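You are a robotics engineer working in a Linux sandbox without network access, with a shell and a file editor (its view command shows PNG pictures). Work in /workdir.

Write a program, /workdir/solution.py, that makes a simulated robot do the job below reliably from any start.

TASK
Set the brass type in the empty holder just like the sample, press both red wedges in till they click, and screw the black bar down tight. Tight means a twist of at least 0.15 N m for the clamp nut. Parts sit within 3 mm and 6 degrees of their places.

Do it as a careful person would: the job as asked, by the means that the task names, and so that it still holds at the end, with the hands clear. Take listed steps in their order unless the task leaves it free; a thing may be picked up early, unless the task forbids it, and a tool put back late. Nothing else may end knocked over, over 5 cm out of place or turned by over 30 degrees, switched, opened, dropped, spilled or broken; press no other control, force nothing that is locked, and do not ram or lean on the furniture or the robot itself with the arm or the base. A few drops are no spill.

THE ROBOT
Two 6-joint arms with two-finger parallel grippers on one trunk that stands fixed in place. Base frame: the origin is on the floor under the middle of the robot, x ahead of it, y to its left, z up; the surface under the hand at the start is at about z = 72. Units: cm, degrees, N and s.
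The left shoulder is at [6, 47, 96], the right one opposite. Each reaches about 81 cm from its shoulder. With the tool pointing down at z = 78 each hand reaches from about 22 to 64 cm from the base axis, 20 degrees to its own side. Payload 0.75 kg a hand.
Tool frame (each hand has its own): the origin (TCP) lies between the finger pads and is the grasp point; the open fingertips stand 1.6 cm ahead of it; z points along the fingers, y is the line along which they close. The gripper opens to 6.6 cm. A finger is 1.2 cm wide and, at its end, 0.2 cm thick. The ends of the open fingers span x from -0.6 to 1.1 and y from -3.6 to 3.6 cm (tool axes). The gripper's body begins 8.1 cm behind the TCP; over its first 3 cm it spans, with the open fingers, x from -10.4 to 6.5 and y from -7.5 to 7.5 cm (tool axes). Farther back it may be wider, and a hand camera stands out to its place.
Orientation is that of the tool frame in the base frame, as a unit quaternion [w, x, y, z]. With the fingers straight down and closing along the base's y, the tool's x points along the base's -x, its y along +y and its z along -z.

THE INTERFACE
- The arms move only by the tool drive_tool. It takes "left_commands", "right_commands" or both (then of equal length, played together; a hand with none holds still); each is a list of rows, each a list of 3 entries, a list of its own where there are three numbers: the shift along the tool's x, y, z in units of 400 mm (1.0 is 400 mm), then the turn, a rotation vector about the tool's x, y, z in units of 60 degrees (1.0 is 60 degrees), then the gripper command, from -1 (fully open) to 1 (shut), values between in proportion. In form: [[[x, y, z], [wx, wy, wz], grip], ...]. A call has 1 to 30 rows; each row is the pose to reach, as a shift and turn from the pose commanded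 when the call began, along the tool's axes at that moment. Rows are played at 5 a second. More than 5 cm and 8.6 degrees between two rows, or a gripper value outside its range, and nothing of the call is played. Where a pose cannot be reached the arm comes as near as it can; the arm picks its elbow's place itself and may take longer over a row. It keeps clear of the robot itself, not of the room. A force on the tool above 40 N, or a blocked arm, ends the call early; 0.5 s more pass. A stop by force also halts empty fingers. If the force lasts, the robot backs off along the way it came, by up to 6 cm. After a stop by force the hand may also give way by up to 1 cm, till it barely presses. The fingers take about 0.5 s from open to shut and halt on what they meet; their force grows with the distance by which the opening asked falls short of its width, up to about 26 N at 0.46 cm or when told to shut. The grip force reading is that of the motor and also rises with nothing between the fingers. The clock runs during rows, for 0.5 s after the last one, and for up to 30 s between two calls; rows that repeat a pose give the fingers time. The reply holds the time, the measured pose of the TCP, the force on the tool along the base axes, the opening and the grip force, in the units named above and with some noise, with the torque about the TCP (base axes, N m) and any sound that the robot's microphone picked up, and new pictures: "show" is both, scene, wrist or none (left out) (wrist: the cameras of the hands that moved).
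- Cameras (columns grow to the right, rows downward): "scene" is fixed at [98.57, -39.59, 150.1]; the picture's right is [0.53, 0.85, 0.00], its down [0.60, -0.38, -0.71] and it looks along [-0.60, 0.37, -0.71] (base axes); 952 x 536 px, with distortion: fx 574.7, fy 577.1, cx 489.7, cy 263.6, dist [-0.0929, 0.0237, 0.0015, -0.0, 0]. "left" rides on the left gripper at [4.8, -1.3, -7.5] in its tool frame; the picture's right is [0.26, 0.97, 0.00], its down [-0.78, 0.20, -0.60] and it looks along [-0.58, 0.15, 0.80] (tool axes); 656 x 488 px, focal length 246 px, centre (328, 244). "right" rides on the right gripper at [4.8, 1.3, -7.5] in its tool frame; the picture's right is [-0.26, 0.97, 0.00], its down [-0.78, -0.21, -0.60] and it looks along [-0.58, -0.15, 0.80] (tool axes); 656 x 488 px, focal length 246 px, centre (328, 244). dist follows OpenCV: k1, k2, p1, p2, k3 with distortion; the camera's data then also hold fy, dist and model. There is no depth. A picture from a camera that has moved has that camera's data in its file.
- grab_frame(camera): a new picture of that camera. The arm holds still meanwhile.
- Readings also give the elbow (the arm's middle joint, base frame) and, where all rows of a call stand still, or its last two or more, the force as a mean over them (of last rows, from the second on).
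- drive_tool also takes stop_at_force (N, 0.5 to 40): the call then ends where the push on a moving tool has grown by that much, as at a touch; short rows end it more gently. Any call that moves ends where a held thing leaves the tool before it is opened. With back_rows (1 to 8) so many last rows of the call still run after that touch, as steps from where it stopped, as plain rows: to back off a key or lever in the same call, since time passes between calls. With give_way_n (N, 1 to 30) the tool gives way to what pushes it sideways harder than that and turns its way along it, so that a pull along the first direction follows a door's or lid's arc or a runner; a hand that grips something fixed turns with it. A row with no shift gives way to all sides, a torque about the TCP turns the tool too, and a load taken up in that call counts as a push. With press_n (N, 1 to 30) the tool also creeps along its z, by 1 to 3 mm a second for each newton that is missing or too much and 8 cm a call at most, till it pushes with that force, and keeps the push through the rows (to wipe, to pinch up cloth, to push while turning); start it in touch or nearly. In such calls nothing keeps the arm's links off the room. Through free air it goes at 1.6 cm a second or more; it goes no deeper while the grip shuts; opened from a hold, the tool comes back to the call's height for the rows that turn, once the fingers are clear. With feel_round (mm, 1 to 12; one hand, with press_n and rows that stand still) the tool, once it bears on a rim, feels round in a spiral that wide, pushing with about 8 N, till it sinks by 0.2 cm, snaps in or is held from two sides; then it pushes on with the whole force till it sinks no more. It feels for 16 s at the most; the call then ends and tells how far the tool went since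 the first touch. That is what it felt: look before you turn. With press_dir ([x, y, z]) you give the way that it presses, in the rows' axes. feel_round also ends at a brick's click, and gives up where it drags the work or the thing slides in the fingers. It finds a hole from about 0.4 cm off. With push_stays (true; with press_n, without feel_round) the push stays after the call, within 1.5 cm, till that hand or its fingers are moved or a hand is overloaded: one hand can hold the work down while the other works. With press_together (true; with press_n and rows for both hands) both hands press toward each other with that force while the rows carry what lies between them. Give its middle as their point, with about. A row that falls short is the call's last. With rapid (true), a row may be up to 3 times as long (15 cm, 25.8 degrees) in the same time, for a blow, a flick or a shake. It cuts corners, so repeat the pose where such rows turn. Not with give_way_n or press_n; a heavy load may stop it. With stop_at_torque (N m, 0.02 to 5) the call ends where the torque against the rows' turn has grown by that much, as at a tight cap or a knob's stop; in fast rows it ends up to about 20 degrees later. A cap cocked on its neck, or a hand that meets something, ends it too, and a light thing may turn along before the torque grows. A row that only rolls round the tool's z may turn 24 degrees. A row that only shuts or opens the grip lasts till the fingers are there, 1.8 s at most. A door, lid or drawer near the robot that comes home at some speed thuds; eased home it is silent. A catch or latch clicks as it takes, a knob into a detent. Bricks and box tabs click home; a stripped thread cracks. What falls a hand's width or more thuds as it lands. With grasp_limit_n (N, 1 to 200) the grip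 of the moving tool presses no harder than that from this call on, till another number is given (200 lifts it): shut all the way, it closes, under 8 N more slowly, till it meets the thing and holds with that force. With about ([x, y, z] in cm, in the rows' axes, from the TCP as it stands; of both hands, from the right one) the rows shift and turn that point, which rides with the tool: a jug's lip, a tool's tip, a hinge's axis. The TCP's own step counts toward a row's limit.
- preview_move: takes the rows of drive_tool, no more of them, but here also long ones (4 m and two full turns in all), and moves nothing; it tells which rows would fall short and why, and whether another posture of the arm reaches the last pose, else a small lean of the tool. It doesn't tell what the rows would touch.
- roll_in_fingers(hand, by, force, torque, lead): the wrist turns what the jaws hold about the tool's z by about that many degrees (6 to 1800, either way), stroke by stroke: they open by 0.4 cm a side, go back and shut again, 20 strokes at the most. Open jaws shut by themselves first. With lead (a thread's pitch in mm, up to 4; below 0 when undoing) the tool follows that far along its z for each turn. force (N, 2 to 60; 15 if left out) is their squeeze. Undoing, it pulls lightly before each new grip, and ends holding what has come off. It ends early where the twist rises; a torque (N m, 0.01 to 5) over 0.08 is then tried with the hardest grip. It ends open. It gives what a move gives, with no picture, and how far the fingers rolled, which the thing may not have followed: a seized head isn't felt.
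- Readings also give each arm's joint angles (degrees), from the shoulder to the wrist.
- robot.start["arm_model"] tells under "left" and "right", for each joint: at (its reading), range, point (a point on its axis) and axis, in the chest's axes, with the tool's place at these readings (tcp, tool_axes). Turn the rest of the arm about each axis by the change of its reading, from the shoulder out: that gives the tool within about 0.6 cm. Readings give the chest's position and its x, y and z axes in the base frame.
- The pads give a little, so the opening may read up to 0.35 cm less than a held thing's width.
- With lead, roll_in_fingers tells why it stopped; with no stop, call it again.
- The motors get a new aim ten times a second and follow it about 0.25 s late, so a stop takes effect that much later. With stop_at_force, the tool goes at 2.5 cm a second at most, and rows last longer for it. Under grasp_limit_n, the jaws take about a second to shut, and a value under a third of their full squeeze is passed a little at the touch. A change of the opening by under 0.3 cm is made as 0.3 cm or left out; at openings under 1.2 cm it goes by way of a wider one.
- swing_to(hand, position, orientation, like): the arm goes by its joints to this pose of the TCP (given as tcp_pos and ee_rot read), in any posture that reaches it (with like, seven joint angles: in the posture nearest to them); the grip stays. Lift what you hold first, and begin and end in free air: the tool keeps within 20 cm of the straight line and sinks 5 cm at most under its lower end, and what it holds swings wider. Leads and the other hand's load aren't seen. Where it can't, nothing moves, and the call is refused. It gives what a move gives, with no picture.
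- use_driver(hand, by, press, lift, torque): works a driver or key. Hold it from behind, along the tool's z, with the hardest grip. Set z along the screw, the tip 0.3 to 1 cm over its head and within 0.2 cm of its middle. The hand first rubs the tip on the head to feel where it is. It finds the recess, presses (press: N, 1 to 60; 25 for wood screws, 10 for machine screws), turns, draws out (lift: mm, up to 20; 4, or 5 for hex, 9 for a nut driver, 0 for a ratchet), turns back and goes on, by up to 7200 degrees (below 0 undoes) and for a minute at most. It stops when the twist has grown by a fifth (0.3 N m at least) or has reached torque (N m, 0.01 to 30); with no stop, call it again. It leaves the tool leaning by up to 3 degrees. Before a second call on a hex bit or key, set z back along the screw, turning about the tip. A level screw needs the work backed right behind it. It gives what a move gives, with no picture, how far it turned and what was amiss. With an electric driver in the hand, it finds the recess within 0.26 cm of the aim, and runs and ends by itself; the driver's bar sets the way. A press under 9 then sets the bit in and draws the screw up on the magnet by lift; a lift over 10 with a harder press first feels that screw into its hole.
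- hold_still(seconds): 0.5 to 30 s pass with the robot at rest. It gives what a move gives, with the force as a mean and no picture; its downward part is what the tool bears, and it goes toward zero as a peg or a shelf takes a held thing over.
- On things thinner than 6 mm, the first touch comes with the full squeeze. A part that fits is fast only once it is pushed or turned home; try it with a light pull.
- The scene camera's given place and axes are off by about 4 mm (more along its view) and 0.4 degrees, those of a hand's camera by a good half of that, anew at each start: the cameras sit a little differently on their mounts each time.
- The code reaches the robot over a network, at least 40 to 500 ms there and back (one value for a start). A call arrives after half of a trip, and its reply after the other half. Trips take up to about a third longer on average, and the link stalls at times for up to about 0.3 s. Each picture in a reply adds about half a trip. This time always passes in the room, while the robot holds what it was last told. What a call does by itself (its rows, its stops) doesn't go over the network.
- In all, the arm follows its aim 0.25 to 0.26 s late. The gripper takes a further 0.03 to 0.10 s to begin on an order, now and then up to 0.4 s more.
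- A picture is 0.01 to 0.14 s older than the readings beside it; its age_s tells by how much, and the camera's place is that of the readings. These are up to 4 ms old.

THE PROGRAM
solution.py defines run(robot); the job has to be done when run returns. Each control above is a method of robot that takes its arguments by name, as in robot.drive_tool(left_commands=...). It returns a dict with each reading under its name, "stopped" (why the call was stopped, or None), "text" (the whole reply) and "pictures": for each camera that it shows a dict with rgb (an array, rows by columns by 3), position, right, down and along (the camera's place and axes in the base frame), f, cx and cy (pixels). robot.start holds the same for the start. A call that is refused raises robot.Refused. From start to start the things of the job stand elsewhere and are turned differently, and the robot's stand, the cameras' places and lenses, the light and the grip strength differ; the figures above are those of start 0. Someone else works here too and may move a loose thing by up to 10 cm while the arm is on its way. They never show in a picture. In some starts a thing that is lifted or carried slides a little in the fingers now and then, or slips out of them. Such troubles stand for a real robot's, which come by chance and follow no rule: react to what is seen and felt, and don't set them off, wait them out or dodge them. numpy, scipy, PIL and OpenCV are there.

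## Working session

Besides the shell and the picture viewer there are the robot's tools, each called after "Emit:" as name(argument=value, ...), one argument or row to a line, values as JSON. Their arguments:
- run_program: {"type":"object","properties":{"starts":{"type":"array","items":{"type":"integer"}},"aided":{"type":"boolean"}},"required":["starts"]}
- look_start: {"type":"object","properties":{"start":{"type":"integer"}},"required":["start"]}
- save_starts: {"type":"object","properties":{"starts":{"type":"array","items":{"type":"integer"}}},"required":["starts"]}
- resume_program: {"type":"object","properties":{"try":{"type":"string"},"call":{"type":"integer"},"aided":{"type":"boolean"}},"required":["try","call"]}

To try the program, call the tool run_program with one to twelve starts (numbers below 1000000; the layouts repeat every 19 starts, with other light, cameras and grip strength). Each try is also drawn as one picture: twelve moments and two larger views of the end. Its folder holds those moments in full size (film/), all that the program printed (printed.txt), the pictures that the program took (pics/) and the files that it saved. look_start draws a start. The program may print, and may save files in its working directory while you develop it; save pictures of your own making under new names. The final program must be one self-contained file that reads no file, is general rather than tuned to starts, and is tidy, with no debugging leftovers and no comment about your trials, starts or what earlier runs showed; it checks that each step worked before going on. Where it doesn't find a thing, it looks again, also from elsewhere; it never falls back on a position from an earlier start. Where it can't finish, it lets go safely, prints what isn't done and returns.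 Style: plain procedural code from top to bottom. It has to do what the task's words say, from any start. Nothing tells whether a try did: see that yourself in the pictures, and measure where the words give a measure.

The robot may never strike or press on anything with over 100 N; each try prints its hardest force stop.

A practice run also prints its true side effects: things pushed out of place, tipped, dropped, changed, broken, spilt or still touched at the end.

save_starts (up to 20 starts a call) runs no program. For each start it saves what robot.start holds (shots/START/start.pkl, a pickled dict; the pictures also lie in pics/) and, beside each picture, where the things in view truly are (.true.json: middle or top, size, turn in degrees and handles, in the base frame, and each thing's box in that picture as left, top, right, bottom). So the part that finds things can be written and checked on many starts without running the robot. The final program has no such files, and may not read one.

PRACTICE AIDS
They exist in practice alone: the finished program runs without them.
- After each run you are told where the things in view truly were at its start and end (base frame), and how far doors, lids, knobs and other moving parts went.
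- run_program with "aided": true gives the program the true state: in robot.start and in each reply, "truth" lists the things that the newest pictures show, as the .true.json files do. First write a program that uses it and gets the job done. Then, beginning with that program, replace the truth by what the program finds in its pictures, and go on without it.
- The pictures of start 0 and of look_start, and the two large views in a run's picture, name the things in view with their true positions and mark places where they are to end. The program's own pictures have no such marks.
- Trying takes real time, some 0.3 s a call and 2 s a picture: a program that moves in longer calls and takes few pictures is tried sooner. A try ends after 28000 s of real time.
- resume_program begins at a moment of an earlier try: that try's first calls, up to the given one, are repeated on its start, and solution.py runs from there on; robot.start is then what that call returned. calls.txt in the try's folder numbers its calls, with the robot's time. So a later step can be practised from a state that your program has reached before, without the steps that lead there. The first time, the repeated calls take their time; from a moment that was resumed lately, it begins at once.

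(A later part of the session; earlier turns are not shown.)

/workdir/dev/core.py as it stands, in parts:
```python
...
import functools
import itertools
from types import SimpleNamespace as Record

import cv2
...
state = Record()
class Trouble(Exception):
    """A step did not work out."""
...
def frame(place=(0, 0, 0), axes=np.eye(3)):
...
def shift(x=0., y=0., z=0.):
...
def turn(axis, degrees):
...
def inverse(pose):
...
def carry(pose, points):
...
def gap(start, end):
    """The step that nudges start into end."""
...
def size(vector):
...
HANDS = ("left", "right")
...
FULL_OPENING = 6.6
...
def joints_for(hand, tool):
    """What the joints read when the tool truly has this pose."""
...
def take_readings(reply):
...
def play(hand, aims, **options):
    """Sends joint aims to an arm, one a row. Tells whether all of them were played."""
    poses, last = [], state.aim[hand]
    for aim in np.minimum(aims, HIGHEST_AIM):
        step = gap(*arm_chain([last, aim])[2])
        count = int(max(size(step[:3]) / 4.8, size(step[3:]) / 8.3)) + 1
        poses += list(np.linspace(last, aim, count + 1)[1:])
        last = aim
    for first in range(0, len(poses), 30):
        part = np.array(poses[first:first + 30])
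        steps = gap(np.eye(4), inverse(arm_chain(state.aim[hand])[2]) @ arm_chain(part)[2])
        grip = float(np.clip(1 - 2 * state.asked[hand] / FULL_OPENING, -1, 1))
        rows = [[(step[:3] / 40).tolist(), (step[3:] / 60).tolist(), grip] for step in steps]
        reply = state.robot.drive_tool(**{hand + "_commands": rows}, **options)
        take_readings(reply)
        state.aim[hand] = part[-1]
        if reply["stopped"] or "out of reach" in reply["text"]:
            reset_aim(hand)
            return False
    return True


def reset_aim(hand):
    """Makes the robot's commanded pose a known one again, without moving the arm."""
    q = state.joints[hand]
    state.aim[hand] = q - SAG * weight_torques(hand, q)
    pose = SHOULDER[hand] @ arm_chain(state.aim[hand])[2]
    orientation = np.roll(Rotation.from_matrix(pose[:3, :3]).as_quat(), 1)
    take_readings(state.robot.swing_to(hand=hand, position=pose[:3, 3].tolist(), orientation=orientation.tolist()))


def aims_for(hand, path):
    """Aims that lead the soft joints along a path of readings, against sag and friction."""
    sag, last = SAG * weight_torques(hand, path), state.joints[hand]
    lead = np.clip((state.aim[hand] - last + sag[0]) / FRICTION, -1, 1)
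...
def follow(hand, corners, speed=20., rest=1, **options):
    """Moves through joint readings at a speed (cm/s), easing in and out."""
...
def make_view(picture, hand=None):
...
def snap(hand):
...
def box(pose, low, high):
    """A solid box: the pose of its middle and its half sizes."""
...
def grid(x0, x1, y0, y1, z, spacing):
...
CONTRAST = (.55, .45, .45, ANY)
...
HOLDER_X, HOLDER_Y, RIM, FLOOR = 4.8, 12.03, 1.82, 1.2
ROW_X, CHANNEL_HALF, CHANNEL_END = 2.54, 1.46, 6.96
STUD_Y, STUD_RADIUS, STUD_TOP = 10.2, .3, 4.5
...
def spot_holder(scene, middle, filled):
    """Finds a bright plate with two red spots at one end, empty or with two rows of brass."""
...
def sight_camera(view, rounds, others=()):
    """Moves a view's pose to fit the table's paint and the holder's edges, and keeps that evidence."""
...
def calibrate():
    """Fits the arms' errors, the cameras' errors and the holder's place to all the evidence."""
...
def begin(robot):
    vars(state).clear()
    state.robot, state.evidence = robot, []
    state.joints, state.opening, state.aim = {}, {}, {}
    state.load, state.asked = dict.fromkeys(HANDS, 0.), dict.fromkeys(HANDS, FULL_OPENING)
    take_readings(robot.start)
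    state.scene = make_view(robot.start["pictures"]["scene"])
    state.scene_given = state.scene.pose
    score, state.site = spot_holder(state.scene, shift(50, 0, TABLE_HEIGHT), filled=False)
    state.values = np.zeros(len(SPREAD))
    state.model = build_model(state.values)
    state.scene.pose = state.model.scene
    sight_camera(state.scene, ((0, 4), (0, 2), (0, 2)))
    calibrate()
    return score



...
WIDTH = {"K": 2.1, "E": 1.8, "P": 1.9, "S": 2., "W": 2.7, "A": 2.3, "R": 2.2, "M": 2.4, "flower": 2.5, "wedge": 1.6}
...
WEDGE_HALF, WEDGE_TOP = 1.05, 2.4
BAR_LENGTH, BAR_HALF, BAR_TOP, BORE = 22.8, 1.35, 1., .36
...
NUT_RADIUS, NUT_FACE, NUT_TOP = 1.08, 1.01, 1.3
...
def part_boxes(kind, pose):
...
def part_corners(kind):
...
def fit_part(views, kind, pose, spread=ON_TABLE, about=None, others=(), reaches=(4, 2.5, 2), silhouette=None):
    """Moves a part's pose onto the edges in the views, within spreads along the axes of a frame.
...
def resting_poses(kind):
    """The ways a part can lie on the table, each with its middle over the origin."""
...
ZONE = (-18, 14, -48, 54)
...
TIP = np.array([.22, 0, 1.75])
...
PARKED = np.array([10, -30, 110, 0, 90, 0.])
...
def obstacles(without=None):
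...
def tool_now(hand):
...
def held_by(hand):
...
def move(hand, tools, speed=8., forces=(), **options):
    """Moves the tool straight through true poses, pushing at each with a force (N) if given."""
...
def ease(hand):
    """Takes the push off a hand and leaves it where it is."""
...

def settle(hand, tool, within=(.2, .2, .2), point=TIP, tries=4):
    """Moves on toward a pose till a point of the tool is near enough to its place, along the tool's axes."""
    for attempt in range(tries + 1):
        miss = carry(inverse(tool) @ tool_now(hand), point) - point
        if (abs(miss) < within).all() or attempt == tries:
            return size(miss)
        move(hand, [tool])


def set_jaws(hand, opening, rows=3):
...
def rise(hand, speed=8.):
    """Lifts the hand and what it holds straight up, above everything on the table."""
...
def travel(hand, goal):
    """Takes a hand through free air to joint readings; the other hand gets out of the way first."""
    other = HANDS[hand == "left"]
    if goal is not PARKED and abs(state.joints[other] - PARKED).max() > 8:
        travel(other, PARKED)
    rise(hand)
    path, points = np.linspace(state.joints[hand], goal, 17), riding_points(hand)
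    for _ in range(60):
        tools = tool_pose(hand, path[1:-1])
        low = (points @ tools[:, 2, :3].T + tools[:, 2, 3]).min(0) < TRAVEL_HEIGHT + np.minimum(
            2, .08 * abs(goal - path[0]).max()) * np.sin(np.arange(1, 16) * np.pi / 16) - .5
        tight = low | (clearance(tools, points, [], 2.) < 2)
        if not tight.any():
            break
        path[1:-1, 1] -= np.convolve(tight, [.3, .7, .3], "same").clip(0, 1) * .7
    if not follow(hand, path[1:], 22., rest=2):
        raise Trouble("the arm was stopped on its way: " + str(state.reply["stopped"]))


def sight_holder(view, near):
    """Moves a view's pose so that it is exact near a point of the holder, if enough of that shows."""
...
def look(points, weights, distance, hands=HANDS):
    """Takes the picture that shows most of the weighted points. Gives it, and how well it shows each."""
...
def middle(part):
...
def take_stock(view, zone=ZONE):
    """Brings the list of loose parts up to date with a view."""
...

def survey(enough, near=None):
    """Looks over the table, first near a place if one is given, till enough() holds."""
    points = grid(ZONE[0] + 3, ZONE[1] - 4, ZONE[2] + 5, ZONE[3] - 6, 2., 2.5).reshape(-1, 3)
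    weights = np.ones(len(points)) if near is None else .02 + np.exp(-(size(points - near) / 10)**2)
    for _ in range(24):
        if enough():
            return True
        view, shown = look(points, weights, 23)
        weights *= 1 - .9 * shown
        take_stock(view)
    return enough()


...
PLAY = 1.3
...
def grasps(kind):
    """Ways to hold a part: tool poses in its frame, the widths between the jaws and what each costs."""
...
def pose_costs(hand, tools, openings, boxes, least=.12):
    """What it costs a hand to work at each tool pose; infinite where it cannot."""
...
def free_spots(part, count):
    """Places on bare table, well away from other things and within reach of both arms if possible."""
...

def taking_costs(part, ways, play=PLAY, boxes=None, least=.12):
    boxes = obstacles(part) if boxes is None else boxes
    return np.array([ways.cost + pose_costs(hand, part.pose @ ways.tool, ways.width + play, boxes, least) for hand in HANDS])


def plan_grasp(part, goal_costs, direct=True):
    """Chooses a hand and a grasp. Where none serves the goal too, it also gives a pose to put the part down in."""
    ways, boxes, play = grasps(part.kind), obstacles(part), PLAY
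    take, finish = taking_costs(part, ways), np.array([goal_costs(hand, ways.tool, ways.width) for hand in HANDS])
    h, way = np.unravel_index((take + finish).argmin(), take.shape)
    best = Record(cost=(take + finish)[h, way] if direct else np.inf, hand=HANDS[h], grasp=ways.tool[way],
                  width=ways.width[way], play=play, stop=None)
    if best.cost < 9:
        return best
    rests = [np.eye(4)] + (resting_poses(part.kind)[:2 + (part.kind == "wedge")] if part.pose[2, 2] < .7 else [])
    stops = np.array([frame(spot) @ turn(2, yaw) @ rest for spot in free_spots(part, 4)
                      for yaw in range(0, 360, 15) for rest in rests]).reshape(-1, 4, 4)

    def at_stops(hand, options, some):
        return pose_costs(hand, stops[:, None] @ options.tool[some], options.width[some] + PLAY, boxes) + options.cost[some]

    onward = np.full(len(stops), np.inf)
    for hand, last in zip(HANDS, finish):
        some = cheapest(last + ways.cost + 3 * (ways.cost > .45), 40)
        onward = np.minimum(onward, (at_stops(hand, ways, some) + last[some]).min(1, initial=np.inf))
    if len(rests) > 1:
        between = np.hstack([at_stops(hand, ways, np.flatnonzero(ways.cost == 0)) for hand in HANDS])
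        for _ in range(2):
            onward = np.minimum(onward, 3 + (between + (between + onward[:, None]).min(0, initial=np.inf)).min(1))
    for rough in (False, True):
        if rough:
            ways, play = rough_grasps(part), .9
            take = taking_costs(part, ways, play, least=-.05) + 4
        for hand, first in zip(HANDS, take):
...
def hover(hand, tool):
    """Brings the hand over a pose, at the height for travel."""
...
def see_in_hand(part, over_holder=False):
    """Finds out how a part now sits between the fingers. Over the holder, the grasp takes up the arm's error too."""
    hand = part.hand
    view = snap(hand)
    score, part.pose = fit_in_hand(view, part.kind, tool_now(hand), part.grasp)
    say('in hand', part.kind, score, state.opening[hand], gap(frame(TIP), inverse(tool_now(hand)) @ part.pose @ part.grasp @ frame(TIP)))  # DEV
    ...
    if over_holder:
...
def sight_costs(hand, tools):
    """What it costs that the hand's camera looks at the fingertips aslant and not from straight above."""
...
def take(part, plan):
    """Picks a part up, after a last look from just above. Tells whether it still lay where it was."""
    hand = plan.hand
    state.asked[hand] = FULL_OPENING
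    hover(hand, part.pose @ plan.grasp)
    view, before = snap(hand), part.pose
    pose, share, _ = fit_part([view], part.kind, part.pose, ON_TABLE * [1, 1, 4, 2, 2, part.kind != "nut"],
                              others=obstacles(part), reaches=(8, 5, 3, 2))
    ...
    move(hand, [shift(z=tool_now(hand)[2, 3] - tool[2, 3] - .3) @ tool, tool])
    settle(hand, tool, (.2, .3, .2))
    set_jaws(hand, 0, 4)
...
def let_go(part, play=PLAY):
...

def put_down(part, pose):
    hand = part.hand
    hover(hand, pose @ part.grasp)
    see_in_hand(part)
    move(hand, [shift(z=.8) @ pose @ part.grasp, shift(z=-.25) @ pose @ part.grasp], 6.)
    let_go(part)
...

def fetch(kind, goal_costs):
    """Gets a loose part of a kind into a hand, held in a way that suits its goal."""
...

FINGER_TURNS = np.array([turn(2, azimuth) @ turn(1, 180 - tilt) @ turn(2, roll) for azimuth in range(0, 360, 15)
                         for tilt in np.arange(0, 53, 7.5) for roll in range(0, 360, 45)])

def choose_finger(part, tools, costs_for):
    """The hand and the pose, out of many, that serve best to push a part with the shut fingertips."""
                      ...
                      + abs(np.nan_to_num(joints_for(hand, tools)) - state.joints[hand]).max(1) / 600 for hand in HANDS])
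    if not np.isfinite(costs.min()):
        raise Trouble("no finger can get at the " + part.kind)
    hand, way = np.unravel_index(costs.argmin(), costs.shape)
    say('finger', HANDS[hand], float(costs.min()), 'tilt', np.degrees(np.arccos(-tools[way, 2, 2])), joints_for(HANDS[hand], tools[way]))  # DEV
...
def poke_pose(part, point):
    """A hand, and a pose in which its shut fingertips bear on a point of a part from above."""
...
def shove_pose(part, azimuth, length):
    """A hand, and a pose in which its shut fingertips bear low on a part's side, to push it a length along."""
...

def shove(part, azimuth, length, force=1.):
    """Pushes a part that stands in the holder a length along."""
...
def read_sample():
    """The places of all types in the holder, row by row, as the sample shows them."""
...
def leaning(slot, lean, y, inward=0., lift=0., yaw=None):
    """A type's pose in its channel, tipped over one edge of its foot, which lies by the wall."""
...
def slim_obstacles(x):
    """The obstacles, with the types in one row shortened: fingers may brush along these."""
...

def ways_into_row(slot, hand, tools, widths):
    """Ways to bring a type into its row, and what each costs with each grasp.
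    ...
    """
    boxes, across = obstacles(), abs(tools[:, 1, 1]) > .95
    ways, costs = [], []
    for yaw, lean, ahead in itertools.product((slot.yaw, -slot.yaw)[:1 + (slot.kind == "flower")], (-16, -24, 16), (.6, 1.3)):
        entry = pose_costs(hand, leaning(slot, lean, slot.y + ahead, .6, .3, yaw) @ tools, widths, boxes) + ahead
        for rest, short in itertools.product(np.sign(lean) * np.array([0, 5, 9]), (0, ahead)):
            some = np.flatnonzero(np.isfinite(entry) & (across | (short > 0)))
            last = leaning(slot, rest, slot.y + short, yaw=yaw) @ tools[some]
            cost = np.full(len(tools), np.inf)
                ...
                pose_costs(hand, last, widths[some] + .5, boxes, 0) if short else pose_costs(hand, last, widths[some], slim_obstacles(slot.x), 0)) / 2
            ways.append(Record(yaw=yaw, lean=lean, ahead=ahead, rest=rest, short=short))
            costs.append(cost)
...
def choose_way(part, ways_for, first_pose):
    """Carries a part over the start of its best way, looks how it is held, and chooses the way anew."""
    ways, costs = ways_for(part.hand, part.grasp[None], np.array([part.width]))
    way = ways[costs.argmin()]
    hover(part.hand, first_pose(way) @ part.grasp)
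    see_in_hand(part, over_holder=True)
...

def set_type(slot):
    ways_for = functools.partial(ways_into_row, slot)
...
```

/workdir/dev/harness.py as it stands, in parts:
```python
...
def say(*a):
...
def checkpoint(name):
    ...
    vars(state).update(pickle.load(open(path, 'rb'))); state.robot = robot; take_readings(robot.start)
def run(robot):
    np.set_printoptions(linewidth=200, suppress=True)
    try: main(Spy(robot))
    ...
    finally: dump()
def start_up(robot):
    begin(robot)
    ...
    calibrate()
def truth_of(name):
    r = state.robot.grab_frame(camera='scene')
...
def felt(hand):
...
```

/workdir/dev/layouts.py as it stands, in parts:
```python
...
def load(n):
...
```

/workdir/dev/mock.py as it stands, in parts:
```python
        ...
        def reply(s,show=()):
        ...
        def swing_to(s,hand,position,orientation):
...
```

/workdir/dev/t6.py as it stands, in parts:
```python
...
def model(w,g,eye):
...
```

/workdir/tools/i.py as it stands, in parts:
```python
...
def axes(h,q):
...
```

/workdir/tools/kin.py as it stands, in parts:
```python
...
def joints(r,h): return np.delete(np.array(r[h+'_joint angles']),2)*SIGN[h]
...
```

```bash
cd /workdir && python - <<'E'
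import re
def sub(path, old, new, count=1):
    t=open(path).read()
    assert old in t, (path, old[:60])
    open(path,'w').write(t.replace(old,new,count))

# ---- arm
sub('src/20_arm.py','''    """Sends joint aims to an arm, one a row. Tells whether all of them were played."""''',
'''    """Sends joint aims to an arm, one a row. Tells whether they were played without a stop on torque."""''')
sub('src/20_arm.py','''        state.aim[hand] = part[-1]
        if reply["stopped"] or "out of reach" in reply["text"]:
            reset_aim(hand)
            return False
    return True
''','''        state.aim[hand] = part[-1]
        state.heard += str(reply.get("heard", ""))
        if reply["stopped"] or "out of reach" in reply["text"]:
            reset_aim(hand)
            if "torque grew" not in str(reply["stopped"]):
                raise Trouble(reply["stopped"] or "a pose is out of reach")
            return False
    return True
''')
sub('src/20_arm.py','''    take_readings(state.robot.swing_to(hand=hand, position=pose[:3, 3].tolist(), orientation=orientation.tolist()))
''','''    try:
        take_readings(state.robot.swing_to(hand=hand, position=pose[:3, 3].tolist(), orientation=orientation.tolist()))
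    except state.robot.Refused as refusal:
        say('REFUSED', str(refusal)[:150])  # DEV
        state.aim[hand] = q
''')
sub('src/40_calibrate.py','''    state.robot, state.evidence = robot, []
''','''    state.robot, state.evidence, state.heard = robot, [], ""
''')

# ---- moves
sub('src/60_moves.py','''def settle(hand, tool, within=(.2, .2, .2), point=TIP, tries=4):
    """Moves on toward a pose till a point of the tool is near enough to its place, along the tool's axes."""
    for attempt in range(tries + 1):
        miss = carry(inverse(tool) @ tool_now(hand), point) - point
        if (abs(miss) < within).all() or attempt == tries:
            return size(miss)
        move(hand, [tool])
''','''def settle(hand, tool, within=(.2, .2, .2), point=TIP, tries=4):
    """Moves on toward a pose till a point of the tool is near enough to its place."""
    for _ in range(tries):
        if (abs(carry(tool_now(hand), point) - carry(tool, point)) < within).all():
            break
        move(hand, [tool])
    say('settled', _, carry(tool_now(hand), point) - carry(tool, point))  # DEV
''')
sub('src/60_moves.py','''    if not follow(hand, path[1:], 22., rest=2):
        raise Trouble("the arm was stopped on its way: " + str(state.reply["stopped"]))
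''','''    follow(hand, path[1:], 22., rest=2)
''')
sub('src/60_moves.py','''def survey(enough, near=None):
    """Looks over the table, first near a place if one is given, till enough() holds."""
    points = grid(ZONE[0] + 3, ZONE[1] - 4, ZONE[2] + 5, ZONE[3] - 6, 2., 2.5).reshape(-1, 3)
    weights = np.ones(len(points)) if near is None else .02 + np.exp(-(size(points - near) / 10)**2)
    for _ in range(24):
        if enough():
            return True
        view, shown = look(points, weights, 23)
        weights *= 1 - .9 * shown
        take_stock(view)
    return enough()
''','''def missing():
    return state.wanted - Counter(part.kind for part in state.parts)


def survey(near=None):
    """Looks over the table, first near a place if one is given, till every part is accounted for."""
    points = grid(ZONE[0] + 3, ZONE[1] - 4, ZONE[2] + 5, ZONE[3] - 6, 2., 2.5).reshape(-1, 3)
    weights = np.ones(len(points)) if near is None else .02 + np.exp(-(size(points - near) / 10)**2)
    for _ in range(24):
        if not missing():
            return
        say('missing', *missing())  # DEV
        view, shown = look(points, weights, 23)
        weights *= 1 - .9 * shown
        take_stock(view)
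    if missing():
        raise Trouble("not to be found: " + ", ".join(missing()))
''')
sub('src/10_geometry.py','''import itertools
''','''import itertools
from collections import Counter
''')

# ---- grasp
sub('src/70_grasp.py','''    settle(hand, tool, (.2, .3, .2))''','''    settle(hand, tool)''')
sub('src/70_grasp.py','''    rests = [np.eye(4)] + (resting_poses(part.kind)[:2 + (part.kind == "wedge")] if part.pose[2, 2] < .7 else [])
    stops = np.array([frame(spot) @ turn(2, yaw) @ rest for spot in free_spots(part, 4)
                      for yaw in range(0, 360, 15) for rest in rests]).reshape(-1, 4, 4)
''','''    stops = resting_places(part)
''')
sub('src/70_grasp.py','''    if len(rests) > 1:
''','''    if part.pose[2, 2] < .7:
''')
sub('src/70_grasp.py','''def taking_costs(''','''def resting_places(part):
    """Poses in which a part may be put down on the table: upright, or also lying if it is not upright now."""
    rests = [np.eye(4)] + (resting_poses(part.kind)[:2 + (part.kind == "wedge")] if part.pose[2, 2] < .7 else [])
    return np.array([frame(spot) @ turn(2, yaw) @ rest for spot in free_spots(part, 4)
                     for yaw in range(0, 360, 15) for rest in rests]).reshape(-1, 4, 4)


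def taking_costs(''')
t=open('src/70_grasp.py').read()
a=t.index('def fetch('); b=t.index('FINGER_TURNS =')
t=t[:a]+'''def loose_parts(kind):
    """The parts of a kind that are not yet in place; only those in the holder if there are any."""
    parts = [part for part in state.parts if part.kind == kind and not part.placed]
    return [part for part in parts if carry(part.pose, part_corners(kind))[:, 2].min() > .7] or parts


def fetch(kind, goal_costs):
    """Gets a loose part of a kind into a hand, held in a way that suits its goal."""
    looks = 0
    survey()
    for _ in range(16):
        unclear = [part for part in loose_parts(kind) if kind == "wedge" and size(part.up) < .3]
        if unclear and looks < 8:
            take_stock(look(middle(unclear[0])[None], np.ones(1), 16)[0])
            survey(middle(unclear[0]))
            looks += 1
            continue
        plan, part = min(((plan_grasp(part, goal_costs), part) for part in loose_parts(kind)), key=lambda pair: pair[0].cost)
        if not np.isfinite(plan.cost):
            raise Trouble("no hand can get at the " + kind)
        if take(part, plan):
            if plan.stop is None:
                return part
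            put_down(part, plan.stop)
    raise Trouble("the " + kind + " could not be picked up")


def inspect(part, hand, guesses, spread):
    """Looks at a part in the holder with a hand that is over it. Gives the pose that fits best, and its score."""
    set_jaws(hand, FULL_OPENING, 2)
    view = snap(hand)
    sight_holder(view, part.pose[:3, 3])
    fits = [fit_part([view], part.kind, guess, np.array(spread), others=obstacles(part), reaches=(10, 6, 3, 2),
                     silhouette=CONTRAST) for guess in guesses]
    pose, share, misfit = max(fits, key=lambda fit: fit[1] * (1 - fit[2]))
    say('inspected', part.kind, gap(guesses[0], pose), share, misfit)  # DEV
    return pose, share * (1 - misfit)


def forget(part):
    """Drops a part from the list, so that it is sought anew."""
    state.parts = [other for other in state.parts if other is not part]
    state.last_seen = middle(part)


def free_hands():
    """Puts down whatever a hand still holds, and lifts both hands clear."""
    for hand in HANDS:
        part = held_by(hand)
        set_jaws(hand, state.asked[hand] if part else max(state.asked[hand], state.opening[hand] + .6))
        if part:
            part.pose = tool_now(hand) @ inverse(part.grasp)
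        if part and state.opening[hand] < part.width - .8:
            forget(part)
            state.load[hand] = 0.
        rise(hand)
        if held_by(hand):
            stops = resting_places(part)
            costs = pose_costs(hand, stops @ part.grasp, part.width + PLAY, obstacles(), 0.)
            if not np.isfinite(costs).any():
                raise Trouble("there is no place to put the " + part.kind + " down")
            put_down(part, stops[costs.argmin()], checked=False)


'''+t[b:]
t=t.replace('''def put_down(part, pose):
    hand = part.hand
    hover(hand, pose @ part.grasp)
    see_in_hand(part)
''','''def put_down(part, pose, checked=True):
    hand = part.hand
    hover(hand, pose @ part.grasp)
    if checked:
        see_in_hand(part)
''')
t=t.replace('''    hand = plan.hand
    state.asked[hand] = FULL_OPENING
''','''    hand = plan.hand
    say('plan', part.kind, hand, float(plan.cost), gap(np.eye(4), part.pose), 'tilt', np.degrees(np.arccos(-(part.pose @ plan.grasp)[2, 2])), 'w', plan.width, plan.stop is not None and gap(np.eye(4), plan.stop))  # DEV
    state.asked[hand] = FULL_OPENING
''')
t=t.replace('''        take_stock(view)
        return False
''','''        say('not there', share)  # DEV
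        forget(part)
        take_stock(view)
        survey(state.last_seen)
        return False
''')
t=t.replace('''    view, before = snap(hand), part.pose
''','''    view = snap(hand)
''')
open('src/70_grasp.py','w').write(t)

# ---- rows
t=open('src/80_rows.py').read()
t=t[:t.index('def set_type(')]
t=t.replace('''    boxes, across = obstacles(), abs(tools[:, 1, 1]) > .95
''','''    boxes, across = obstacles(), abs(tools[:, 1, 1]) > .95
    free = slot.y + row_slack(slot.x)
    room = CHANNEL_END - .15 - free - WIDTH[slot.kind] / 2
''').replace('''(-16, -24, 16), (.6, 1.3)):
        entry = pose_costs(hand, leaning(slot, lean, slot.y + ahead, .6, .3, yaw) @ tools, widths, boxes) + ahead
        for rest, short in itertools.product(np.sign(lean) * np.array([0, 5, 9]), (0, ahead)):
''','''(-16, -24, 16), (.6, 1.3)):
        start = free + min(ahead, room)
        entry = pose_costs(hand, leaning(slot, lean, start, .6, .3, yaw) @ tools, widths, boxes) + ahead
        for rest, short in itertools.product(np.sign(lean) * np.array([0, 5, 9]), (0, start - slot.y)):
''').replace('''ways.append(Record(yaw=yaw, lean=lean, ahead=ahead, rest=rest, short=short))''','''ways.append(Record(yaw=yaw, lean=lean, start=start, rest=rest, short=short))''')
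t=t.replace('''def ways_into_row(''','''def row_slack(x):
    """How far the last type in a row stands short of its place."""
    slots = [slot for slot in state.slots if slot.x == x and slot.part]
    return max(slots[-1].part.pose[1, 3] - slots[-1].y, 0) if slots else 0.


def ways_into_row(''')
t=t.replace('''    way = ways[costs.argmin()]
    hover(''','''    way = ways[costs.argmin()]
    hover(''')
t+='''def inspect_type(slot, part, hand):
    """Makes sure that a type stands flat in its channel, and notes where."""
    y, yaw = part.pose[1, 3], 90 * np.sign(part.pose[1, 0])
    guesses = [leaning(slot, lean, y, inward, yaw=yaw) for lean, inward in ((0, 0), (-13, .3), (13, .3))]
    pose, score = inspect(part, hand, guesses, (.3, .4, .15, 2, 3, 3))
    part.placed = score > .4 and size(gap(guesses[0], pose)[3:]) < 6 and abs(pose[0, 3] - slot.x) < .35
    part.pose, slot.part = (leaning(slot, 0, pose[1, 3], yaw=yaw), part) if part.placed else (pose, None)
    if score <= .4:
        forget(part)
    if not part.placed:
        raise Trouble("the " + part.kind + " does not stand flat in its row")


def set_type(slot):
    ways_for = functools.partial(ways_into_row, slot)
    if not slot.part:
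        part = fetch(slot.kind, lambda *grasp: ways_for(*grasp)[1].min(0))
        hand = part.hand
        way = choose_way(part, ways_for, lambda way: leaning(slot, way.lean, way.start, .6, .35, way.yaw))
        side = np.sign(way.lean)
        entry = leaning(slot, way.lean, way.start, .6, .35, way.yaw) @ part.grasp
        move(hand, [shift(z=2.) @ entry, entry])
        poses = [leaning(slot, way.lean, way.start, 0, .3, way.yaw), leaning(slot, way.lean, way.start, yaw=way.yaw),
                 leaning(slot, way.rest, way.start, yaw=way.yaw)]
        move(hand, [pose @ part.grasp for pose in poses], 4., [(2 * side, 0, 0), (2 * side, 0, -3), (side, 0, -3)])
        say('down', gap(poses[-1], tool_now(hand) @ inverse(part.grasp)), state.opening[hand], state.joints[hand][1])  # DEV
        last = leaning(slot, way.rest, slot.y + way.short, yaw=way.yaw)
        if not way.short:
            move(hand, [last @ part.grasp] * 2, 4., [(0, 0, 0), (0, -4, -1)], rest=2)
            say('slid', gap(last, tool_now(hand) @ inverse(part.grasp)))  # DEV
        ease(hand)
        let_go(part, .6 if way.short else PLAY)
        part.pose = leaning(slot, 0, slot.y + way.short, yaw=way.yaw)
        rise(hand)
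        inspect_type(slot, part, hand)
    for _ in range(2):
        if row_slack(slot.x) > .35:
            hand = shove(slot.part, -90, row_slack(slot.x), 2.)
            if hand:
                inspect_type(slot, slot.part, hand)
    for other in state.slots:
        if other.part and other.x == slot.x:
            other.part.pose[1, 3] = min(other.part.pose[1, 3], other.y + row_slack(slot.x))


# ---------------------------------------------------------------- the wedges

WEDGE_Y = CHANNEL_END - .84


def ways_for_wedge(x, hand, tools, widths):
    """Poses in which a wedge is let go at the end of a row, and what each costs with each grasp."""
    ways, costs, some = [], [], np.flatnonzero(abs(tools[:, 1, 1]) > .95)
    for yaw, lean in itertools.product((-90, 90), range(0, -31, -6)):
        ways.append(shift(x - WEDGE_HALF, WEDGE_Y, FLOOR + .2) @ turn(1, lean) @ shift(WEDGE_HALF) @ turn(2, yaw))
        costs.append(np.full(len(tools), np.inf))
        costs[-1][some] = pose_costs(hand, ways[-1] @ tools[some], widths[some] + .4, slim_obstacles(x), 0) + abs(lean) / 6
    return ways, np.array(costs)


def set_wedge(x):
    ways_for = functools.partial(ways_for_wedge, x)
    part = fetch("wedge", lambda *grasp: ways_for(*grasp)[1].min(0))
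    hand, aside = part.hand, shift(y=.4 + row_slack(x), z=.75)
    way = choose_way(part, ways_for, lambda way: aside @ way)
    move(hand, [shift(z=2.) @ aside @ way @ part.grasp, aside @ way @ part.grasp])
    move(hand, [shift(y=-.15, z=.75) @ way @ part.grasp] * 2, 3., [(0, 0, 0), (0, -2.5, 0)], rest=2)
    say('packed', gap(way, tool_now(hand) @ inverse(part.grasp)))  # DEV
    move(hand, [shift(y=-.05, z=.75) @ way @ part.grasp])
    see_in_hand(part, over_holder=True)
    move(hand, [shift(y=-.07, z=.5) @ way @ part.grasp, way @ part.grasp], 3.)
    settle(hand, way @ part.grasp, (.09, .1, .15), inverse(part.grasp)[:3, 3], tries=8)
    let_go(part, .6)
    seat = shift(x, WEDGE_Y, FLOOR) @ turn(2, 90 * np.sign(way[1, 0]))
    part.pose, part.up = seat, seat[:3, 2]
    rise(hand)
    part.pose, score = inspect(part, hand, [seat, shift(z=.6) @ seat], (.3, .2, .15, 4, 3, 3))
    if not press(part, carry(part.pose, (0, 0, WEDGE_TOP)), (8, 14, 19, 24, 29)):
        raise Trouble("the wedge did not click")
    part.placed, part.pose = True, seat
    for slot in state.slots:
        if slot.x == x:
            slot.part.pose[1, 3] = slot.y
'''
open('src/80_rows.py','w').write(t)

t=open('src/70_grasp.py').read()
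t=t.replace('''    if not np.isfinite(costs.min()):
        raise Trouble("no finger can get at the " + part.kind)
''','''    if not np.isfinite(costs).any():
        return None, None
''').replace('def choose_finger(part, tools, costs_for):','def choose_finger(tools, costs_for):').replace('choose_finger(part, tools,','choose_finger(tools,')
t=t[:t.index('def shove(part')]+'''def reach_finger(hand, part, tool):
    """Brings shut fingertips to just above a pose. Gives what makes up for the arm's error there."""
    state.asked[hand] = FULL_OPENING
    hover(hand, tool)
    view = snap(hand)
    sight_holder(view, part.pose[:3, 3])
    error = tool_now(hand) @ state.model.arms[hand].mount @ inverse(view.pose)
    set_jaws(hand, 0.)
    move(hand, [error @ shift(z=2.) @ tool, error @ shift(z=.5) @ tool], 6.)
    return error


def press(part, point, forces):
    """Presses down on a point of a part, harder and harder. Tells whether it clicked."""
    hand, tool = poke_pose(part, point)
    if not hand:
        raise Trouble("no finger can get at the " + part.kind)
    tool = reach_finger(hand, part, tool) @ tool
    settle(hand, shift(z=.4) @ tool, (.15, .15, .3))
    state.heard = ""
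    for force in (0, *forces):
        move(hand, [tool], 6., [(0, 0, -force)], rest=3)
        say('press', force, gap(tool @ frame(TIP), tool_now(hand) @ frame(TIP))[:3], state.joints[hand][1], state.heard, felt(hand)[0])  # DEV
        if "snap" in state.heard or "click" in state.heard:
            break
    rise(hand)
    return "snap" in state.heard or "click" in state.heard


def shove(part, azimuth, length, force=1.):
    """Pushes a part that stands in the holder a length along. Gives the hand, if one could get at it."""
    hand, tool = shove_pose(part, azimuth, length)
    if hand:
        way = turn(2, azimuth)[:3, 0]
        tool = reach_finger(hand, part, frame(-.4 * way) @ tool) @ tool
        move(hand, [frame(-.4 * way) @ tool], 6.)
        move(hand, [frame(length * way) @ tool] * 2, 2.5, [.7 * way, force * way], rest=2)
        say('shoved', gap(frame(length * way) @ tool @ frame(TIP), tool_now(hand) @ frame(TIP))[:3])  # DEV
        move(hand, [frame(max(length - .5, -.4) * way) @ shift(z=.2) @ tool])
        part.pose = frame(length * way) @ part.pose
        rise(hand)
    return hand
'''
open('src/70_grasp.py','w').write(t)
E
cat > src/90_clamp.py <<'E'


# ---------------------------------------------------------------- the bar and its nuts

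BAR_SEAT, NUT_SEAT, THREAD_START, PITCH = RIM, RIM + BAR_TOP + .06, 3.48, .1
TIGHT = .2


def ways_onto_studs(kind, y, hand, tools, widths):
    """Poses of the bar or a nut on the tips of the studs, and what each costs with each grasp."""
    ways = shift(0, y, STUD_TOP) @ turn(2, np.arange(90, 450, 180 if kind == "bar" else 15))
    lowered = shift(z=-1.) @ ways[:, None] @ tools
    askew = 8 * abs(tools[:, 1, 1]) * (kind == "bar")
    return ways, pose_costs(hand, lowered, widths + .8, obstacles(), .05) + sight_costs(hand, lowered) + askew


def slip_onto_studs(kind, y):
    """Brings the holes of the bar or a nut onto the studs, one after the other. Gives the part and that pose."""
    ways_for = functools.partial(ways_onto_studs, kind, y)
    part = fetch(kind, lambda *grasp: ways_for(*grasp)[1].min(0))
    hand, goal = part.hand, choose_way(part, ways_for, lambda way: way)
    holes = np.array([(-STUD_Y, 0, 0), (STUD_Y, 0, 0)] if kind == "bar" else [(0, 0, 0)])

    def holding(heights):
        return shift(z=heights.mean()) @ goal @ turn(1, np.degrees((heights[0] - heights[-1]) / (2 * STUD_Y))) @ part.grasp

    move(hand, [holding(np.array([.7]))], 6.)
    for _ in range(12):
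        see_in_hand(part, over_holder=True)
        miss = carry(part.pose, holes) - carry(goal, holes)
        say('holes', *miss)  # DEV
        on = (miss[:, 2] < -.22) & (size(miss[:, :2]) < .3)
        if on.all():
            return part, goal
        heights, hole = np.where(on, -.55, .4), on.argmin()
        heights[hole] = .25
        move(hand, [holding(heights)], 4.)
        settle(hand, holding(heights), (.06, .06, .15), carry(inverse(part.grasp), holes[hole]), tries=6)
        heights[hole] = -.55
        move(hand, [holding(heights)], 3., rest=2)
    raise Trouble("the " + kind + " did not go onto the studs")


def set_bar():
    part = loose_parts("bar")[0]
    if part.pose[2, 3] < 1:
        part, goal = slip_onto_studs("bar", 0)
        hand = part.hand
        move(hand, [shift(z=-1.) @ goal @ part.grasp], 3.)
        ease(hand)
        let_go(part, .8)
        part.pose = shift(z=BAR_SEAT - STUD_TOP) @ goal
        rise(hand)
    seat = shift(z=BAR_SEAT) @ turn(2, 90 * np.sign(part.pose[1, 0]))
    for _ in range(3):
        hand = look(grid(0, 0, -STUD_Y, STUD_Y, 3, 2)[0], np.ones(11), 18)[0].hand
        part.pose, score = inspect(part, hand, [shift(z=z) @ seat for z in (0, .8, 1.6)], (.1, .1, .4, 2, 2, .5))
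        ends = carry(part.pose, [(-STUD_Y, 0, 0), (STUD_Y, 0, 0)])
        say('ends', *ends)  # DEV
        if score < .4:
            forget(part)
            break
        if ends[:, 2].max() < BAR_SEAT + .4:
            part.placed, part.pose = True, seat
            return
        press(part, carry(part.pose, (8.5 * np.sign(ends[1, 2] - ends[0, 2]), 0, BAR_TOP)), (4, 8))
    raise Trouble("the bar does not lie on its seat")


def plan_stroke(nut):
    """A hand, and its poses along the longest turn that it can give a nut whose underside is at z = 0."""
    best, boxes, y = (0, None, None), obstacles(nut), nut.pose[1, 3]
    for hand, tilt in itertools.product(HANDS, np.arange(-45, 46, 7.5)):
        tools = shift(0, y, .5) @ turn(2, -np.arange(0, 540, 7.5)) @ turn(1, 180 + tilt) @ frame(-TIP)
        low, high = (shift(z=level) @ tools for level in (NUT_SEAT, STUD_TOP))
        costs = np.maximum(*(pose_costs(hand, poses, 2 * NUT_RADIUS + 1, boxes, 0.) for poses in (low, high)))
        costs[1:][abs(np.diff(joints_for(hand, low), axis=0)).max(1) > 20] = np.inf
        for first, count in itertools.product(range(48), range(4, 22)):
            score = count / (count + 12) / (1 + costs[first:first + count + 1].max() / 6)
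            if score > best[0]:
                best = (score, hand, tools[first:first + count + 1])
    if not best[0]:
        raise Trouble("no hand can turn the nut")
    return best[1:]


def inspect_nut(nut, hand):
    """Makes sure that a nut is on its stud. Gives the height of its underside."""
    guesses = [shift(0, nut.pose[1, 3], z) for z in (nut.pose[2, 3], NUT_SEAT, THREAD_START, STUD_TOP)]
    pose, score = inspect(nut, hand, guesses, (.1, .1, .3, 1, 1, .1))
    if score < .4 or size(pose[:2, 3] - nut.pose[:2, 3]) > .3:
        forget(nut)
        raise Trouble("the nut is not on its stud")
    return pose[2, 3]


def screw_nut(y):
    nut = next((part for part in state.parts if part.kind == "nut" and part.placed and part.pose[1, 3] == y), None)
    if not nut:
        nut, goal = slip_onto_studs("nut", y)
        hand = nut.hand
        move(hand, [shift(z=THREAD_START - STUD_TOP) @ goal @ nut.grasp] * 2, 3., [(0, 0, 0), (0, 0, -5)], rest=2)
        ease(hand)
        let_go(nut, .8)
        nut.placed, nut.pose = True, shift(0, y, THREAD_START)
        rise(hand)
    hand, stroke = plan_stroke(nut)
    say('stroke', hand, len(stroke), np.degrees(np.arccos(-stroke[0, 2, 2])))  # DEV
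    hover(hand, shift(z=nut.pose[2, 3]) @ stroke[0])
    inspect_nut(nut, hand)
    stops, turned = 0, 0.
    while stops < 2 and turned < 4500:
        tools = shift(z=nut.pose[2, 3]) @ stroke
        state.asked[hand] = 2 * NUT_RADIUS + 1
        reached = size(gap(tools, tool_now(hand))[:, 3:]).argmin()
        move(hand, list(tools[reached::-1]) if turned else [shift(z=2.) @ tools[0], tools[0]], 12.)
        settle(hand, tools[0], (.2, .2, .15))
        set_jaws(hand, 0)
        if abs(state.opening[hand] - 2 * NUT_RADIUS + .1) > .35:
            raise Trouble("the fingers missed the nut")
        angles = 7.5 * np.arange(len(tools))
        whole = move(hand, list(shift(z=-PITCH * angles[1:] / 360) @ tools[1:]), 12., stop_at_torque=TIGHT)
        angle = max(angles[size(gap(tools, tool_now(hand))[:, 3:]).argmin()], 1.)
        say('turned', angle, turned, whole, state.opening[hand], carry(tool_now(hand), TIP), felt(hand)[1])  # DEV
        turned, stops = turned + angle, 0 if whole else stops + 1 if angle < 50 else 1
        nut.pose[2, 3] = max(nut.pose[2, 3] - PITCH * angle / 360, NUT_SEAT)
        set_jaws(hand, 2 * NUT_RADIUS + 1, 2)
    rise(hand)
    if inspect_nut(nut, hand) > NUT_SEAT + .35 or stops < 2:
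        raise Trouble("the nut is not down tight")
E
cat > src/95_job.py <<'E'


# ---------------------------------------------------------------- the job

def get_bearings(robot):
    """Finds the holder and the sample, and takes the first measure of the arms' errors."""
    begin(robot)
    state.parts, state.slots, state.wanted = [], [], Counter()
    state.random, state.last_seen = np.random.default_rng(0), None
    _, state.sample = spot_holder(state.scene, np.eye(4), True)
    state.sample_boxes = [box(state.sample, (-5.3, -12.6, 0), (5.3, 12.6, 1.9)),
                          box(state.sample, (-4.1, -11.8, 0), (4.1, 11.8, 4.6))]
    for hand in HANDS:
        reset_aim(hand)
        sight_camera(make_view(robot.start["pictures"][hand], hand), ((22, 0), (5, 0), (3, 3)))
    calibrate()


def find_everything():
    state.slots = state.slots or read_sample()
    state.wanted = Counter([slot.kind for slot in state.slots] + ["wedge", "wedge", "bar", "nut", "nut"])
    survey()


def make_room():
    """Moves parts away from the holder that the fingers could not get at once the rows are filled."""
    rows = [solid for slot in state.slots for solid in part_boxes(slot.kind, leaning(slot, 0, slot.y))]

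    def hemmed_in(part):
        if part.kind == "bar" or size((abs(middle(part)[:2]) - (HOLDER_X, HOLDER_Y)).clip(0)) > 8:
            return False
        return taking_costs(part, grasps(part.kind), boxes=obstacles(part) + rows).min() > max(
            3, taking_costs(part, grasps(part.kind)).min().clip(None, 9) + .5)

    for _ in range(10):
        plans = [(plan_grasp(part, lambda hand, tools, widths: np.zeros(len(tools)), direct=False), part)
                 for part in state.parts if hemmed_in(part)]
        plan, part = min(plans, key=lambda pair: pair[0].cost, default=(None, None))
        if not plan or not np.isfinite(plan.cost):
            return
        if take(part, plan):
            put_down(part, plan.stop)


def attempt(step, *arguments):
    """Does a step; where it goes wrong, frees the hands, finds what was lost and tries again."""
    for tries_left in range(5, -1, -1):
        try:
            if tries_left < 5:
                free_hands()
                survey(state.last_seen)
            return step(*arguments)
        except (Trouble, state.robot.Refused) as trouble:
            say('TROUBLE', str(trouble)[:150])  # DEV
            if not tries_left:
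                raise


def job_steps():
    yield "finding the parts", find_everything
    yield "making room", make_room
    for slot in state.slots:
        yield "setting the " + slot.kind, functools.partial(set_type, slot)
    for x in (ROW_X, -ROW_X):
        yield "pressing a wedge in", functools.partial(set_wedge, x)
    yield "laying the bar on", set_bar
    for y in (-STUD_Y, STUD_Y):
        yield "screwing a nut down", functools.partial(screw_nut, y)


def clear_hands():
    free_hands()
    for hand in HANDS:
        travel(hand, PARKED)


def run(robot):
    get_bearings(robot)
    steps = job_steps()
    for name, step in steps:
        try:
            attempt(step)
        except (Trouble, robot.Refused) as trouble:
            print(f"Not done: {name} ({trouble}), and what follows it:", ", ".join(name for name, _ in steps))
    try:
        attempt(clear_hands)
    except (Trouble, robot.Refused) as trouble:
        print(f"Not done: taking the hands clear ({trouble})")
E
python - <<'E'
t=open('/workdir/dev/harness.py').read()
a=t.index('def start_up'); b=t.index('def truth_of')
t=t[:a]+t[b:]
t=t.replace('def run(robot):\n','job_run = run\ndef run(robot):\n')
t+='''def whole(robot, first=0, last=99):
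    """runs steps first..last with checkpoints"""
    for i, (name, step) in enumerate(job_steps()):
        if first <= i <= last:
            checkpoint('s%d' % i); say('STEP', i, name); t0 = time.process_time()
            try: attempt(step)
            except (Trouble, robot.Refused) as t:
                print('FAILED', i, name, t); break
            say('cpu', time.process_time() - t0)
    checkpoint('end'); attempt(clear_hands); print('clock', state.reply['clock'])
'''
open('/workdir/dev/harness.py','w').write(t)
E
cat > dev/full.py <<'E'
def main(robot):
    state.robot = robot
    get_bearings(robot)
    whole(robot)
E
cat > build.py <<'E'
import sys,glob
parts=sorted(glob.glob('/workdir/src/*.py'))
text=''.join(open(p).read() for p in parts)
open('/workdir/dev/core.py','w').write(text)
if sys.argv[1:]==['final']:
    open('/workdir/solution.py','w').write(''.join(l for l in text.splitlines(True) if not l.rstrip().endswith('# DEV')))
elif sys.argv[1:]:
    for extra in sys.argv[1:]: text+='\n'+open(extra).read()
    open('/workdir/solution.py','w').write(text)
E
python build.py dev/harness.py dev/full.py; python -m pyflakes solution.py 2>&1 | head; cat dev/mock.py
```

```text
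python3.13: No module named pyflakes
"""kinematic mock robot: catches crashes before a real run"""
import sys,importlib.util,numpy as np,pickle,os
def mock(M,start):
    sys.path.insert(0,'/workdir/tools');from common import load
    r0=load(start)
    class R:
        class Refused(Exception): pass
        def __init__(s):
            s.start=r0;s.t=0;s.w={h:6.6 for h in M.HANDS}
            s.T={h:M.frame(r0[h+'_tcp_pos'],M.Rotation.from_quat(np.roll(r0[h+'_ee_rot'],-1)).as_matrix()) for h in M.HANDS}
        def reply(s,show=()):
            r=dict(r0);r.update(stopped=None,text='',clock=s.t,pictures={h:r0['pictures'][h] for h in show})
            for h in M.HANDS:
                q=M.arm_angles(M.inverse(M.SHOULDER[h])@s.T[h]);assert np.isfinite(q).all()
                q=q+M.SAG*M.weight_torques(h,q);T=M.SHOULDER[h]@M.arm_chain(q)[2]
                r[h+'_tcp_pos']=T[:3,3].round(2).tolist();r[h+'_ee_rot']=np.roll(M.Rotation.from_matrix(T[:3,:3]).as_quat(),1).round(3).tolist()
                r[h+'_joint angles']=np.insert(q*M.JOINT_SIGN[h],2,0).round(1).tolist();r[h+'_width']=s.w[h];r[h+'_mean force']=[0,0,0]
            return r
        def swing_to(s,hand,position,orientation):
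            s.T[hand]=M.frame(position,M.Rotation.from_quat(np.roll(orientation,-1)).as_matrix());s.t+=1;return s.reply()
        def hold_still(s,seconds): s.t+=seconds;return s.reply()
        def grab_frame(s,camera): return dict(stopped=None,text='',pictures={camera:r0['pictures'][camera]})
        def drive_tool(s,show='none',**kw):
            hs=[h for h in M.HANDS if h+'_commands' in kw]
            for h in hs:
                rows=kw[h+'_commands'];assert 1<=len(rows)<=30;last=np.eye(4)
                for p,w,g in rows:
                    T=M.nudged(np.eye(4),np.r_[np.array(p)*40,np.array(w)*60]);d=M.gap(last,T);assert M.size(d[:3])<=5 and M.size(d[3:])<=8.6 and -1<=g<=1,(d,g);last=T
                s.T[h]=s.T[h]@T;s.w[h]=3.3*(1-g)
            s.t+=.2*len(rows)+.6;return s.reply({'none':[],'wrist':hs,'scene':['scene'],'both':hs+['scene']}[show])
    return R()
if __name__=='__main__':
    spec=importlib.util.spec_from_file_location('sol','/workdir/solution.py');M=importlib.util.module_from_spec(spec);sys.modules['sol']=M;spec.loader.exec_module(M)
    os.makedirs('/tmp/mock',exist_ok=True);os.chdir('/tmp/mock');open('say.txt','w');M.run(mock(M,int(sys.argv[1])));print(open('say.txt').read()[-600:])
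```

Emit:
run_program(
  starts=[1,5,14],
  aided=true,
)

```text
start 1: the program ran to its end; ended at 957 s after 430 calls; force stops 0; side effects: none; picture: runs/030_start1/film.png
truly, at the start (base frame, cm): letter k type middle [38.2, 29.0, 73.6], turned 27.0 degrees; letter e type middle [55.3, 38.6, 73.6], turned -100.0 degrees; letter e type middle [42.8, 12.6, 73.6], turned -177.0 degrees; letter p type middle [55.8, 33.7, 73.6], turned 156.0 degrees; letter s type middle [42.9, 27.2, 73.6], turned 11.0 degrees; flower type middle [44.3, 36.4, 73.6], turned 82.0 degrees; letter w type middle [39.0, 2.7, 73.6], turned -70.0 degrees; letter a type middle [47.2, 15.8, 73.6], turned 137.0 degrees; letter r type middle [48.9, 39.0, 73.6], turned 88.0 degrees; letter m type middle [47.7, 27.1, 73.6], turned -2.0 degrees; flower type middle [35.7, 18.2, 73.6], turned 4.0 degrees; clamp bar middle [41.5, -31.4, 73.2], turned -92.0 degrees; red wedge middle [34.5, -11.2, 72.8], turned 21.0 degrees; clamp nut middle [32.1, -4.1, 72.7], turned 33.0 degrees; red wedge middle [37.8, 11.8, 72.8], turned 44.0 degrees; clamp nut middle [36.5, -6.5, 72.7], turned 23.0 degrees
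truly, at the end (base frame, cm): letter k type middle [50.1, -6.9, 74.8], turned -90.0 degrees; letter e type middle [50.1, -5.0, 74.9], turned -90.0 degrees; letter e type middle [50.1, -3.2, 74.8], turned -90.0 degrees; letter p type middle [50.1, -1.3, 74.8], turned -90.0 degrees; letter s type middle [50.1, 0.6, 74.9], turned -90.0 degrees; flower type middle [44.9, 2.9, 74.9], turned -90.0 degrees; letter w type middle [45.0, -6.6, 74.8], turned -90.0 degrees; letter a type middle [45.0, -4.1, 74.8], turned -90.0 degrees; letter r type middle [45.0, -1.8, 74.9], turned -90.0 degrees; letter m type middle [44.9, 0.5, 74.9], turned -90.0 degrees; flower type middle [50.1, 2.9, 74.8], turned 90.0 degrees; clamp bar middle [41.5, -31.4, 73.2], turned -92.0 degrees; red wedge middle [34.5, -11.2, 72.8], turned 21.0 degrees; clamp nut middle [32.1, -4.1, 72.7], turned 33.0 degrees; red wedge middle [49.9, 5.2, 75.0], turned 91.0 degrees; clamp nut middle [36.5, -6.5, 72.7], turned 23.0 degrees
FAILED 13 pressing a wedge in the wedge did not click
clock 956.6

start 5: the program ran to its end; ended at 907 s after 460 calls; force stops 0; side effects: none; picture: runs/030_start5/film.png
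truly, at the start (base frame, cm): letter k type middle [56.4, 31.6, 73.6], turned 176.0 degrees; letter e type middle [54.6, 45.0, 73.6], turned 53.0 degrees; letter e type middle [39.7, 42.4, 73.6], turned -5.0 degrees; letter p type middle [44.5, 8.2, 73.6], turned -13.0 degrees; letter s type middle [48.5, -9.6, 73.6], turned -10.0 degrees; flower type middle [47.1, 37.6, 73.6], turned 58.0 degrees; letter w type middle [44.1, 32.1, 73.6], turned 37.0 degrees; letter a type middle [42.1, 23.8, 73.6], turned 164.0 degrees; letter r type middle [52.4, 39.5, 73.6], turned 130.0 degrees; letter m type middle [57.4, 21.1, 73.6], turned 159.0 degrees; flower type middle [49.4, 27.0, 73.6], turned 73.0 degrees; clamp bar middle [42.8, -22.6, 73.2], turned -86.0 degrees; red wedge middle [38.0, -5.9, 72.8], turned -143.0 degrees; clamp nut middle [48.8, -15.2, 72.7], turned 91.0 degrees; red wedge middle [42.7, -1.7, 72.8], turned 148.0 degrees; clamp nut middle [48.0, -30.2, 72.7], turned 43.0 degrees
truly, at the end (base frame, cm): letter k type middle [55.0, -1.9, 74.8], turned -90.0 degrees; letter e type middle [55.1, 0.0, 74.9], turned -90.0 degrees; letter e type middle [55.0, 1.8, 74.8], turned -90.0 degrees; letter p type middle [55.1, 3.7, 74.8], turned -90.0 degrees; letter s type middle [55.1, 5.6, 74.8], turned -90.0 degrees; flower type middle [49.9, 7.9, 74.9], turned 90.0 degrees; letter w type middle [49.9, -1.6, 74.8], turned -90.0 degrees; letter a type middle [49.9, 0.9, 74.8], turned -90.0 degrees; letter r type middle [50.0, 3.1, 74.9], turned -90.0 degrees; letter m type middle [50.0, 5.4, 74.9], turned -90.0 degrees; flower type middle [55.1, 7.9, 74.9], turned -90.0 degrees; clamp bar middle [42.8, -22.6, 73.2], turned -86.0 degrees; red wedge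 middle [55.1, 10.3, 75.0], turned 89.0 degrees; clamp nut middle [48.8, -15.2, 72.7], turned 91.0 degrees; red wedge middle [42.7, -1.7, 72.8], turned 148.0 degrees; clamp nut middle [48.0, -30.2, 72.7], turned 43.0 degrees
FAILED 13 pressing a wedge in the wedge did not click
clock 907.1

start 14: the program ran to its end; ended at 222 s after 111 calls; force stops 0; side effects: none; picture: runs/030_start14/film.png
truly, at the start (base frame, cm): letter k type middle [45.7, 27.9, 73.6], turned 86.0 degrees; letter e type middle [51.0, -9.4, 73.6], turned -147.0 degrees; letter e type middle [43.3, 1.6, 73.6], turned -151.0 degrees; letter p type middle [45.1, 39.8, 73.6], turned -83.0 degrees; letter s type middle [57.8, 13.6, 73.6], turned -16.0 degrees; flower type middle [53.5, 40.7, 73.6], turned 21.0 degrees; letter w type middle [49.2, 12.4, 73.6], turned 176.0 degrees; letter a type middle [64.4, 33.8, 73.6], turned 109.0 degrees; letter r type middle [53.2, 31.4, 73.6], turned -69.0 degrees; letter m type middle [60.1, 28.7, 73.6], turned -92.0 degrees; flower type middle [51.6, 17.8, 73.6], turned -144.0 degrees; clamp bar middle [46.0, -27.5, 73.2], turned -102.0 degrees; red wedge middle [63.2, 15.5, 72.8], turned -123.0 degrees; clamp nut middle [45.8, 18.7, 72.7], turned 22.0 degrees; red wedge middle [48.8, 7.7, 72.8], turned 86.0 degrees; clamp nut middle [53.3, -26.2, 72.7], turned 144.0 degrees
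truly, at the end (base frame, cm): letter k type middle [60.0, -6.9, 74.9], turned -91.0 degrees; letter e type middle [60.0, -3.7, 74.9], turned -90.0 degrees; letter e type middle [60.0, -0.5, 74.9], turned -90.0 degrees; letter p type middle [60.0, 2.8, 74.9], turned -90.0 degrees; letter s type middle [57.8, 13.6, 73.6], turned -16.0 degrees; flower type middle [53.5, 40.7, 73.6], turned 21.0 degrees; letter w type middle [49.2, 12.4, 73.6], turned 176.0 degrees; letter a type middle [64.4, 33.8, 73.6], turned 109.0 degrees; letter r type middle [53.2, 31.4, 73.6], turned -69.0 degrees; letter m type middle [60.1, 28.7, 73.6], turned -92.0 degrees; flower type middle [51.6, 17.8, 73.6], turned -144.0 degrees; clamp bar middle [46.0, -27.5, 73.2], turned -102.0 degrees; red wedge middle [63.2, 15.5, 72.8], turned -123.0 degrees; clamp nut middle [45.8, 18.7, 72.7], turned 22.0 degrees; red wedge middle [48.8, 7.7, 72.8], turned 86.0 degrees; clamp nut middle [53.3, -26.2, 72.7], turned 144.0 degrees
FAILED 6 setting the S no hand can get at the S
clock 222.2
```

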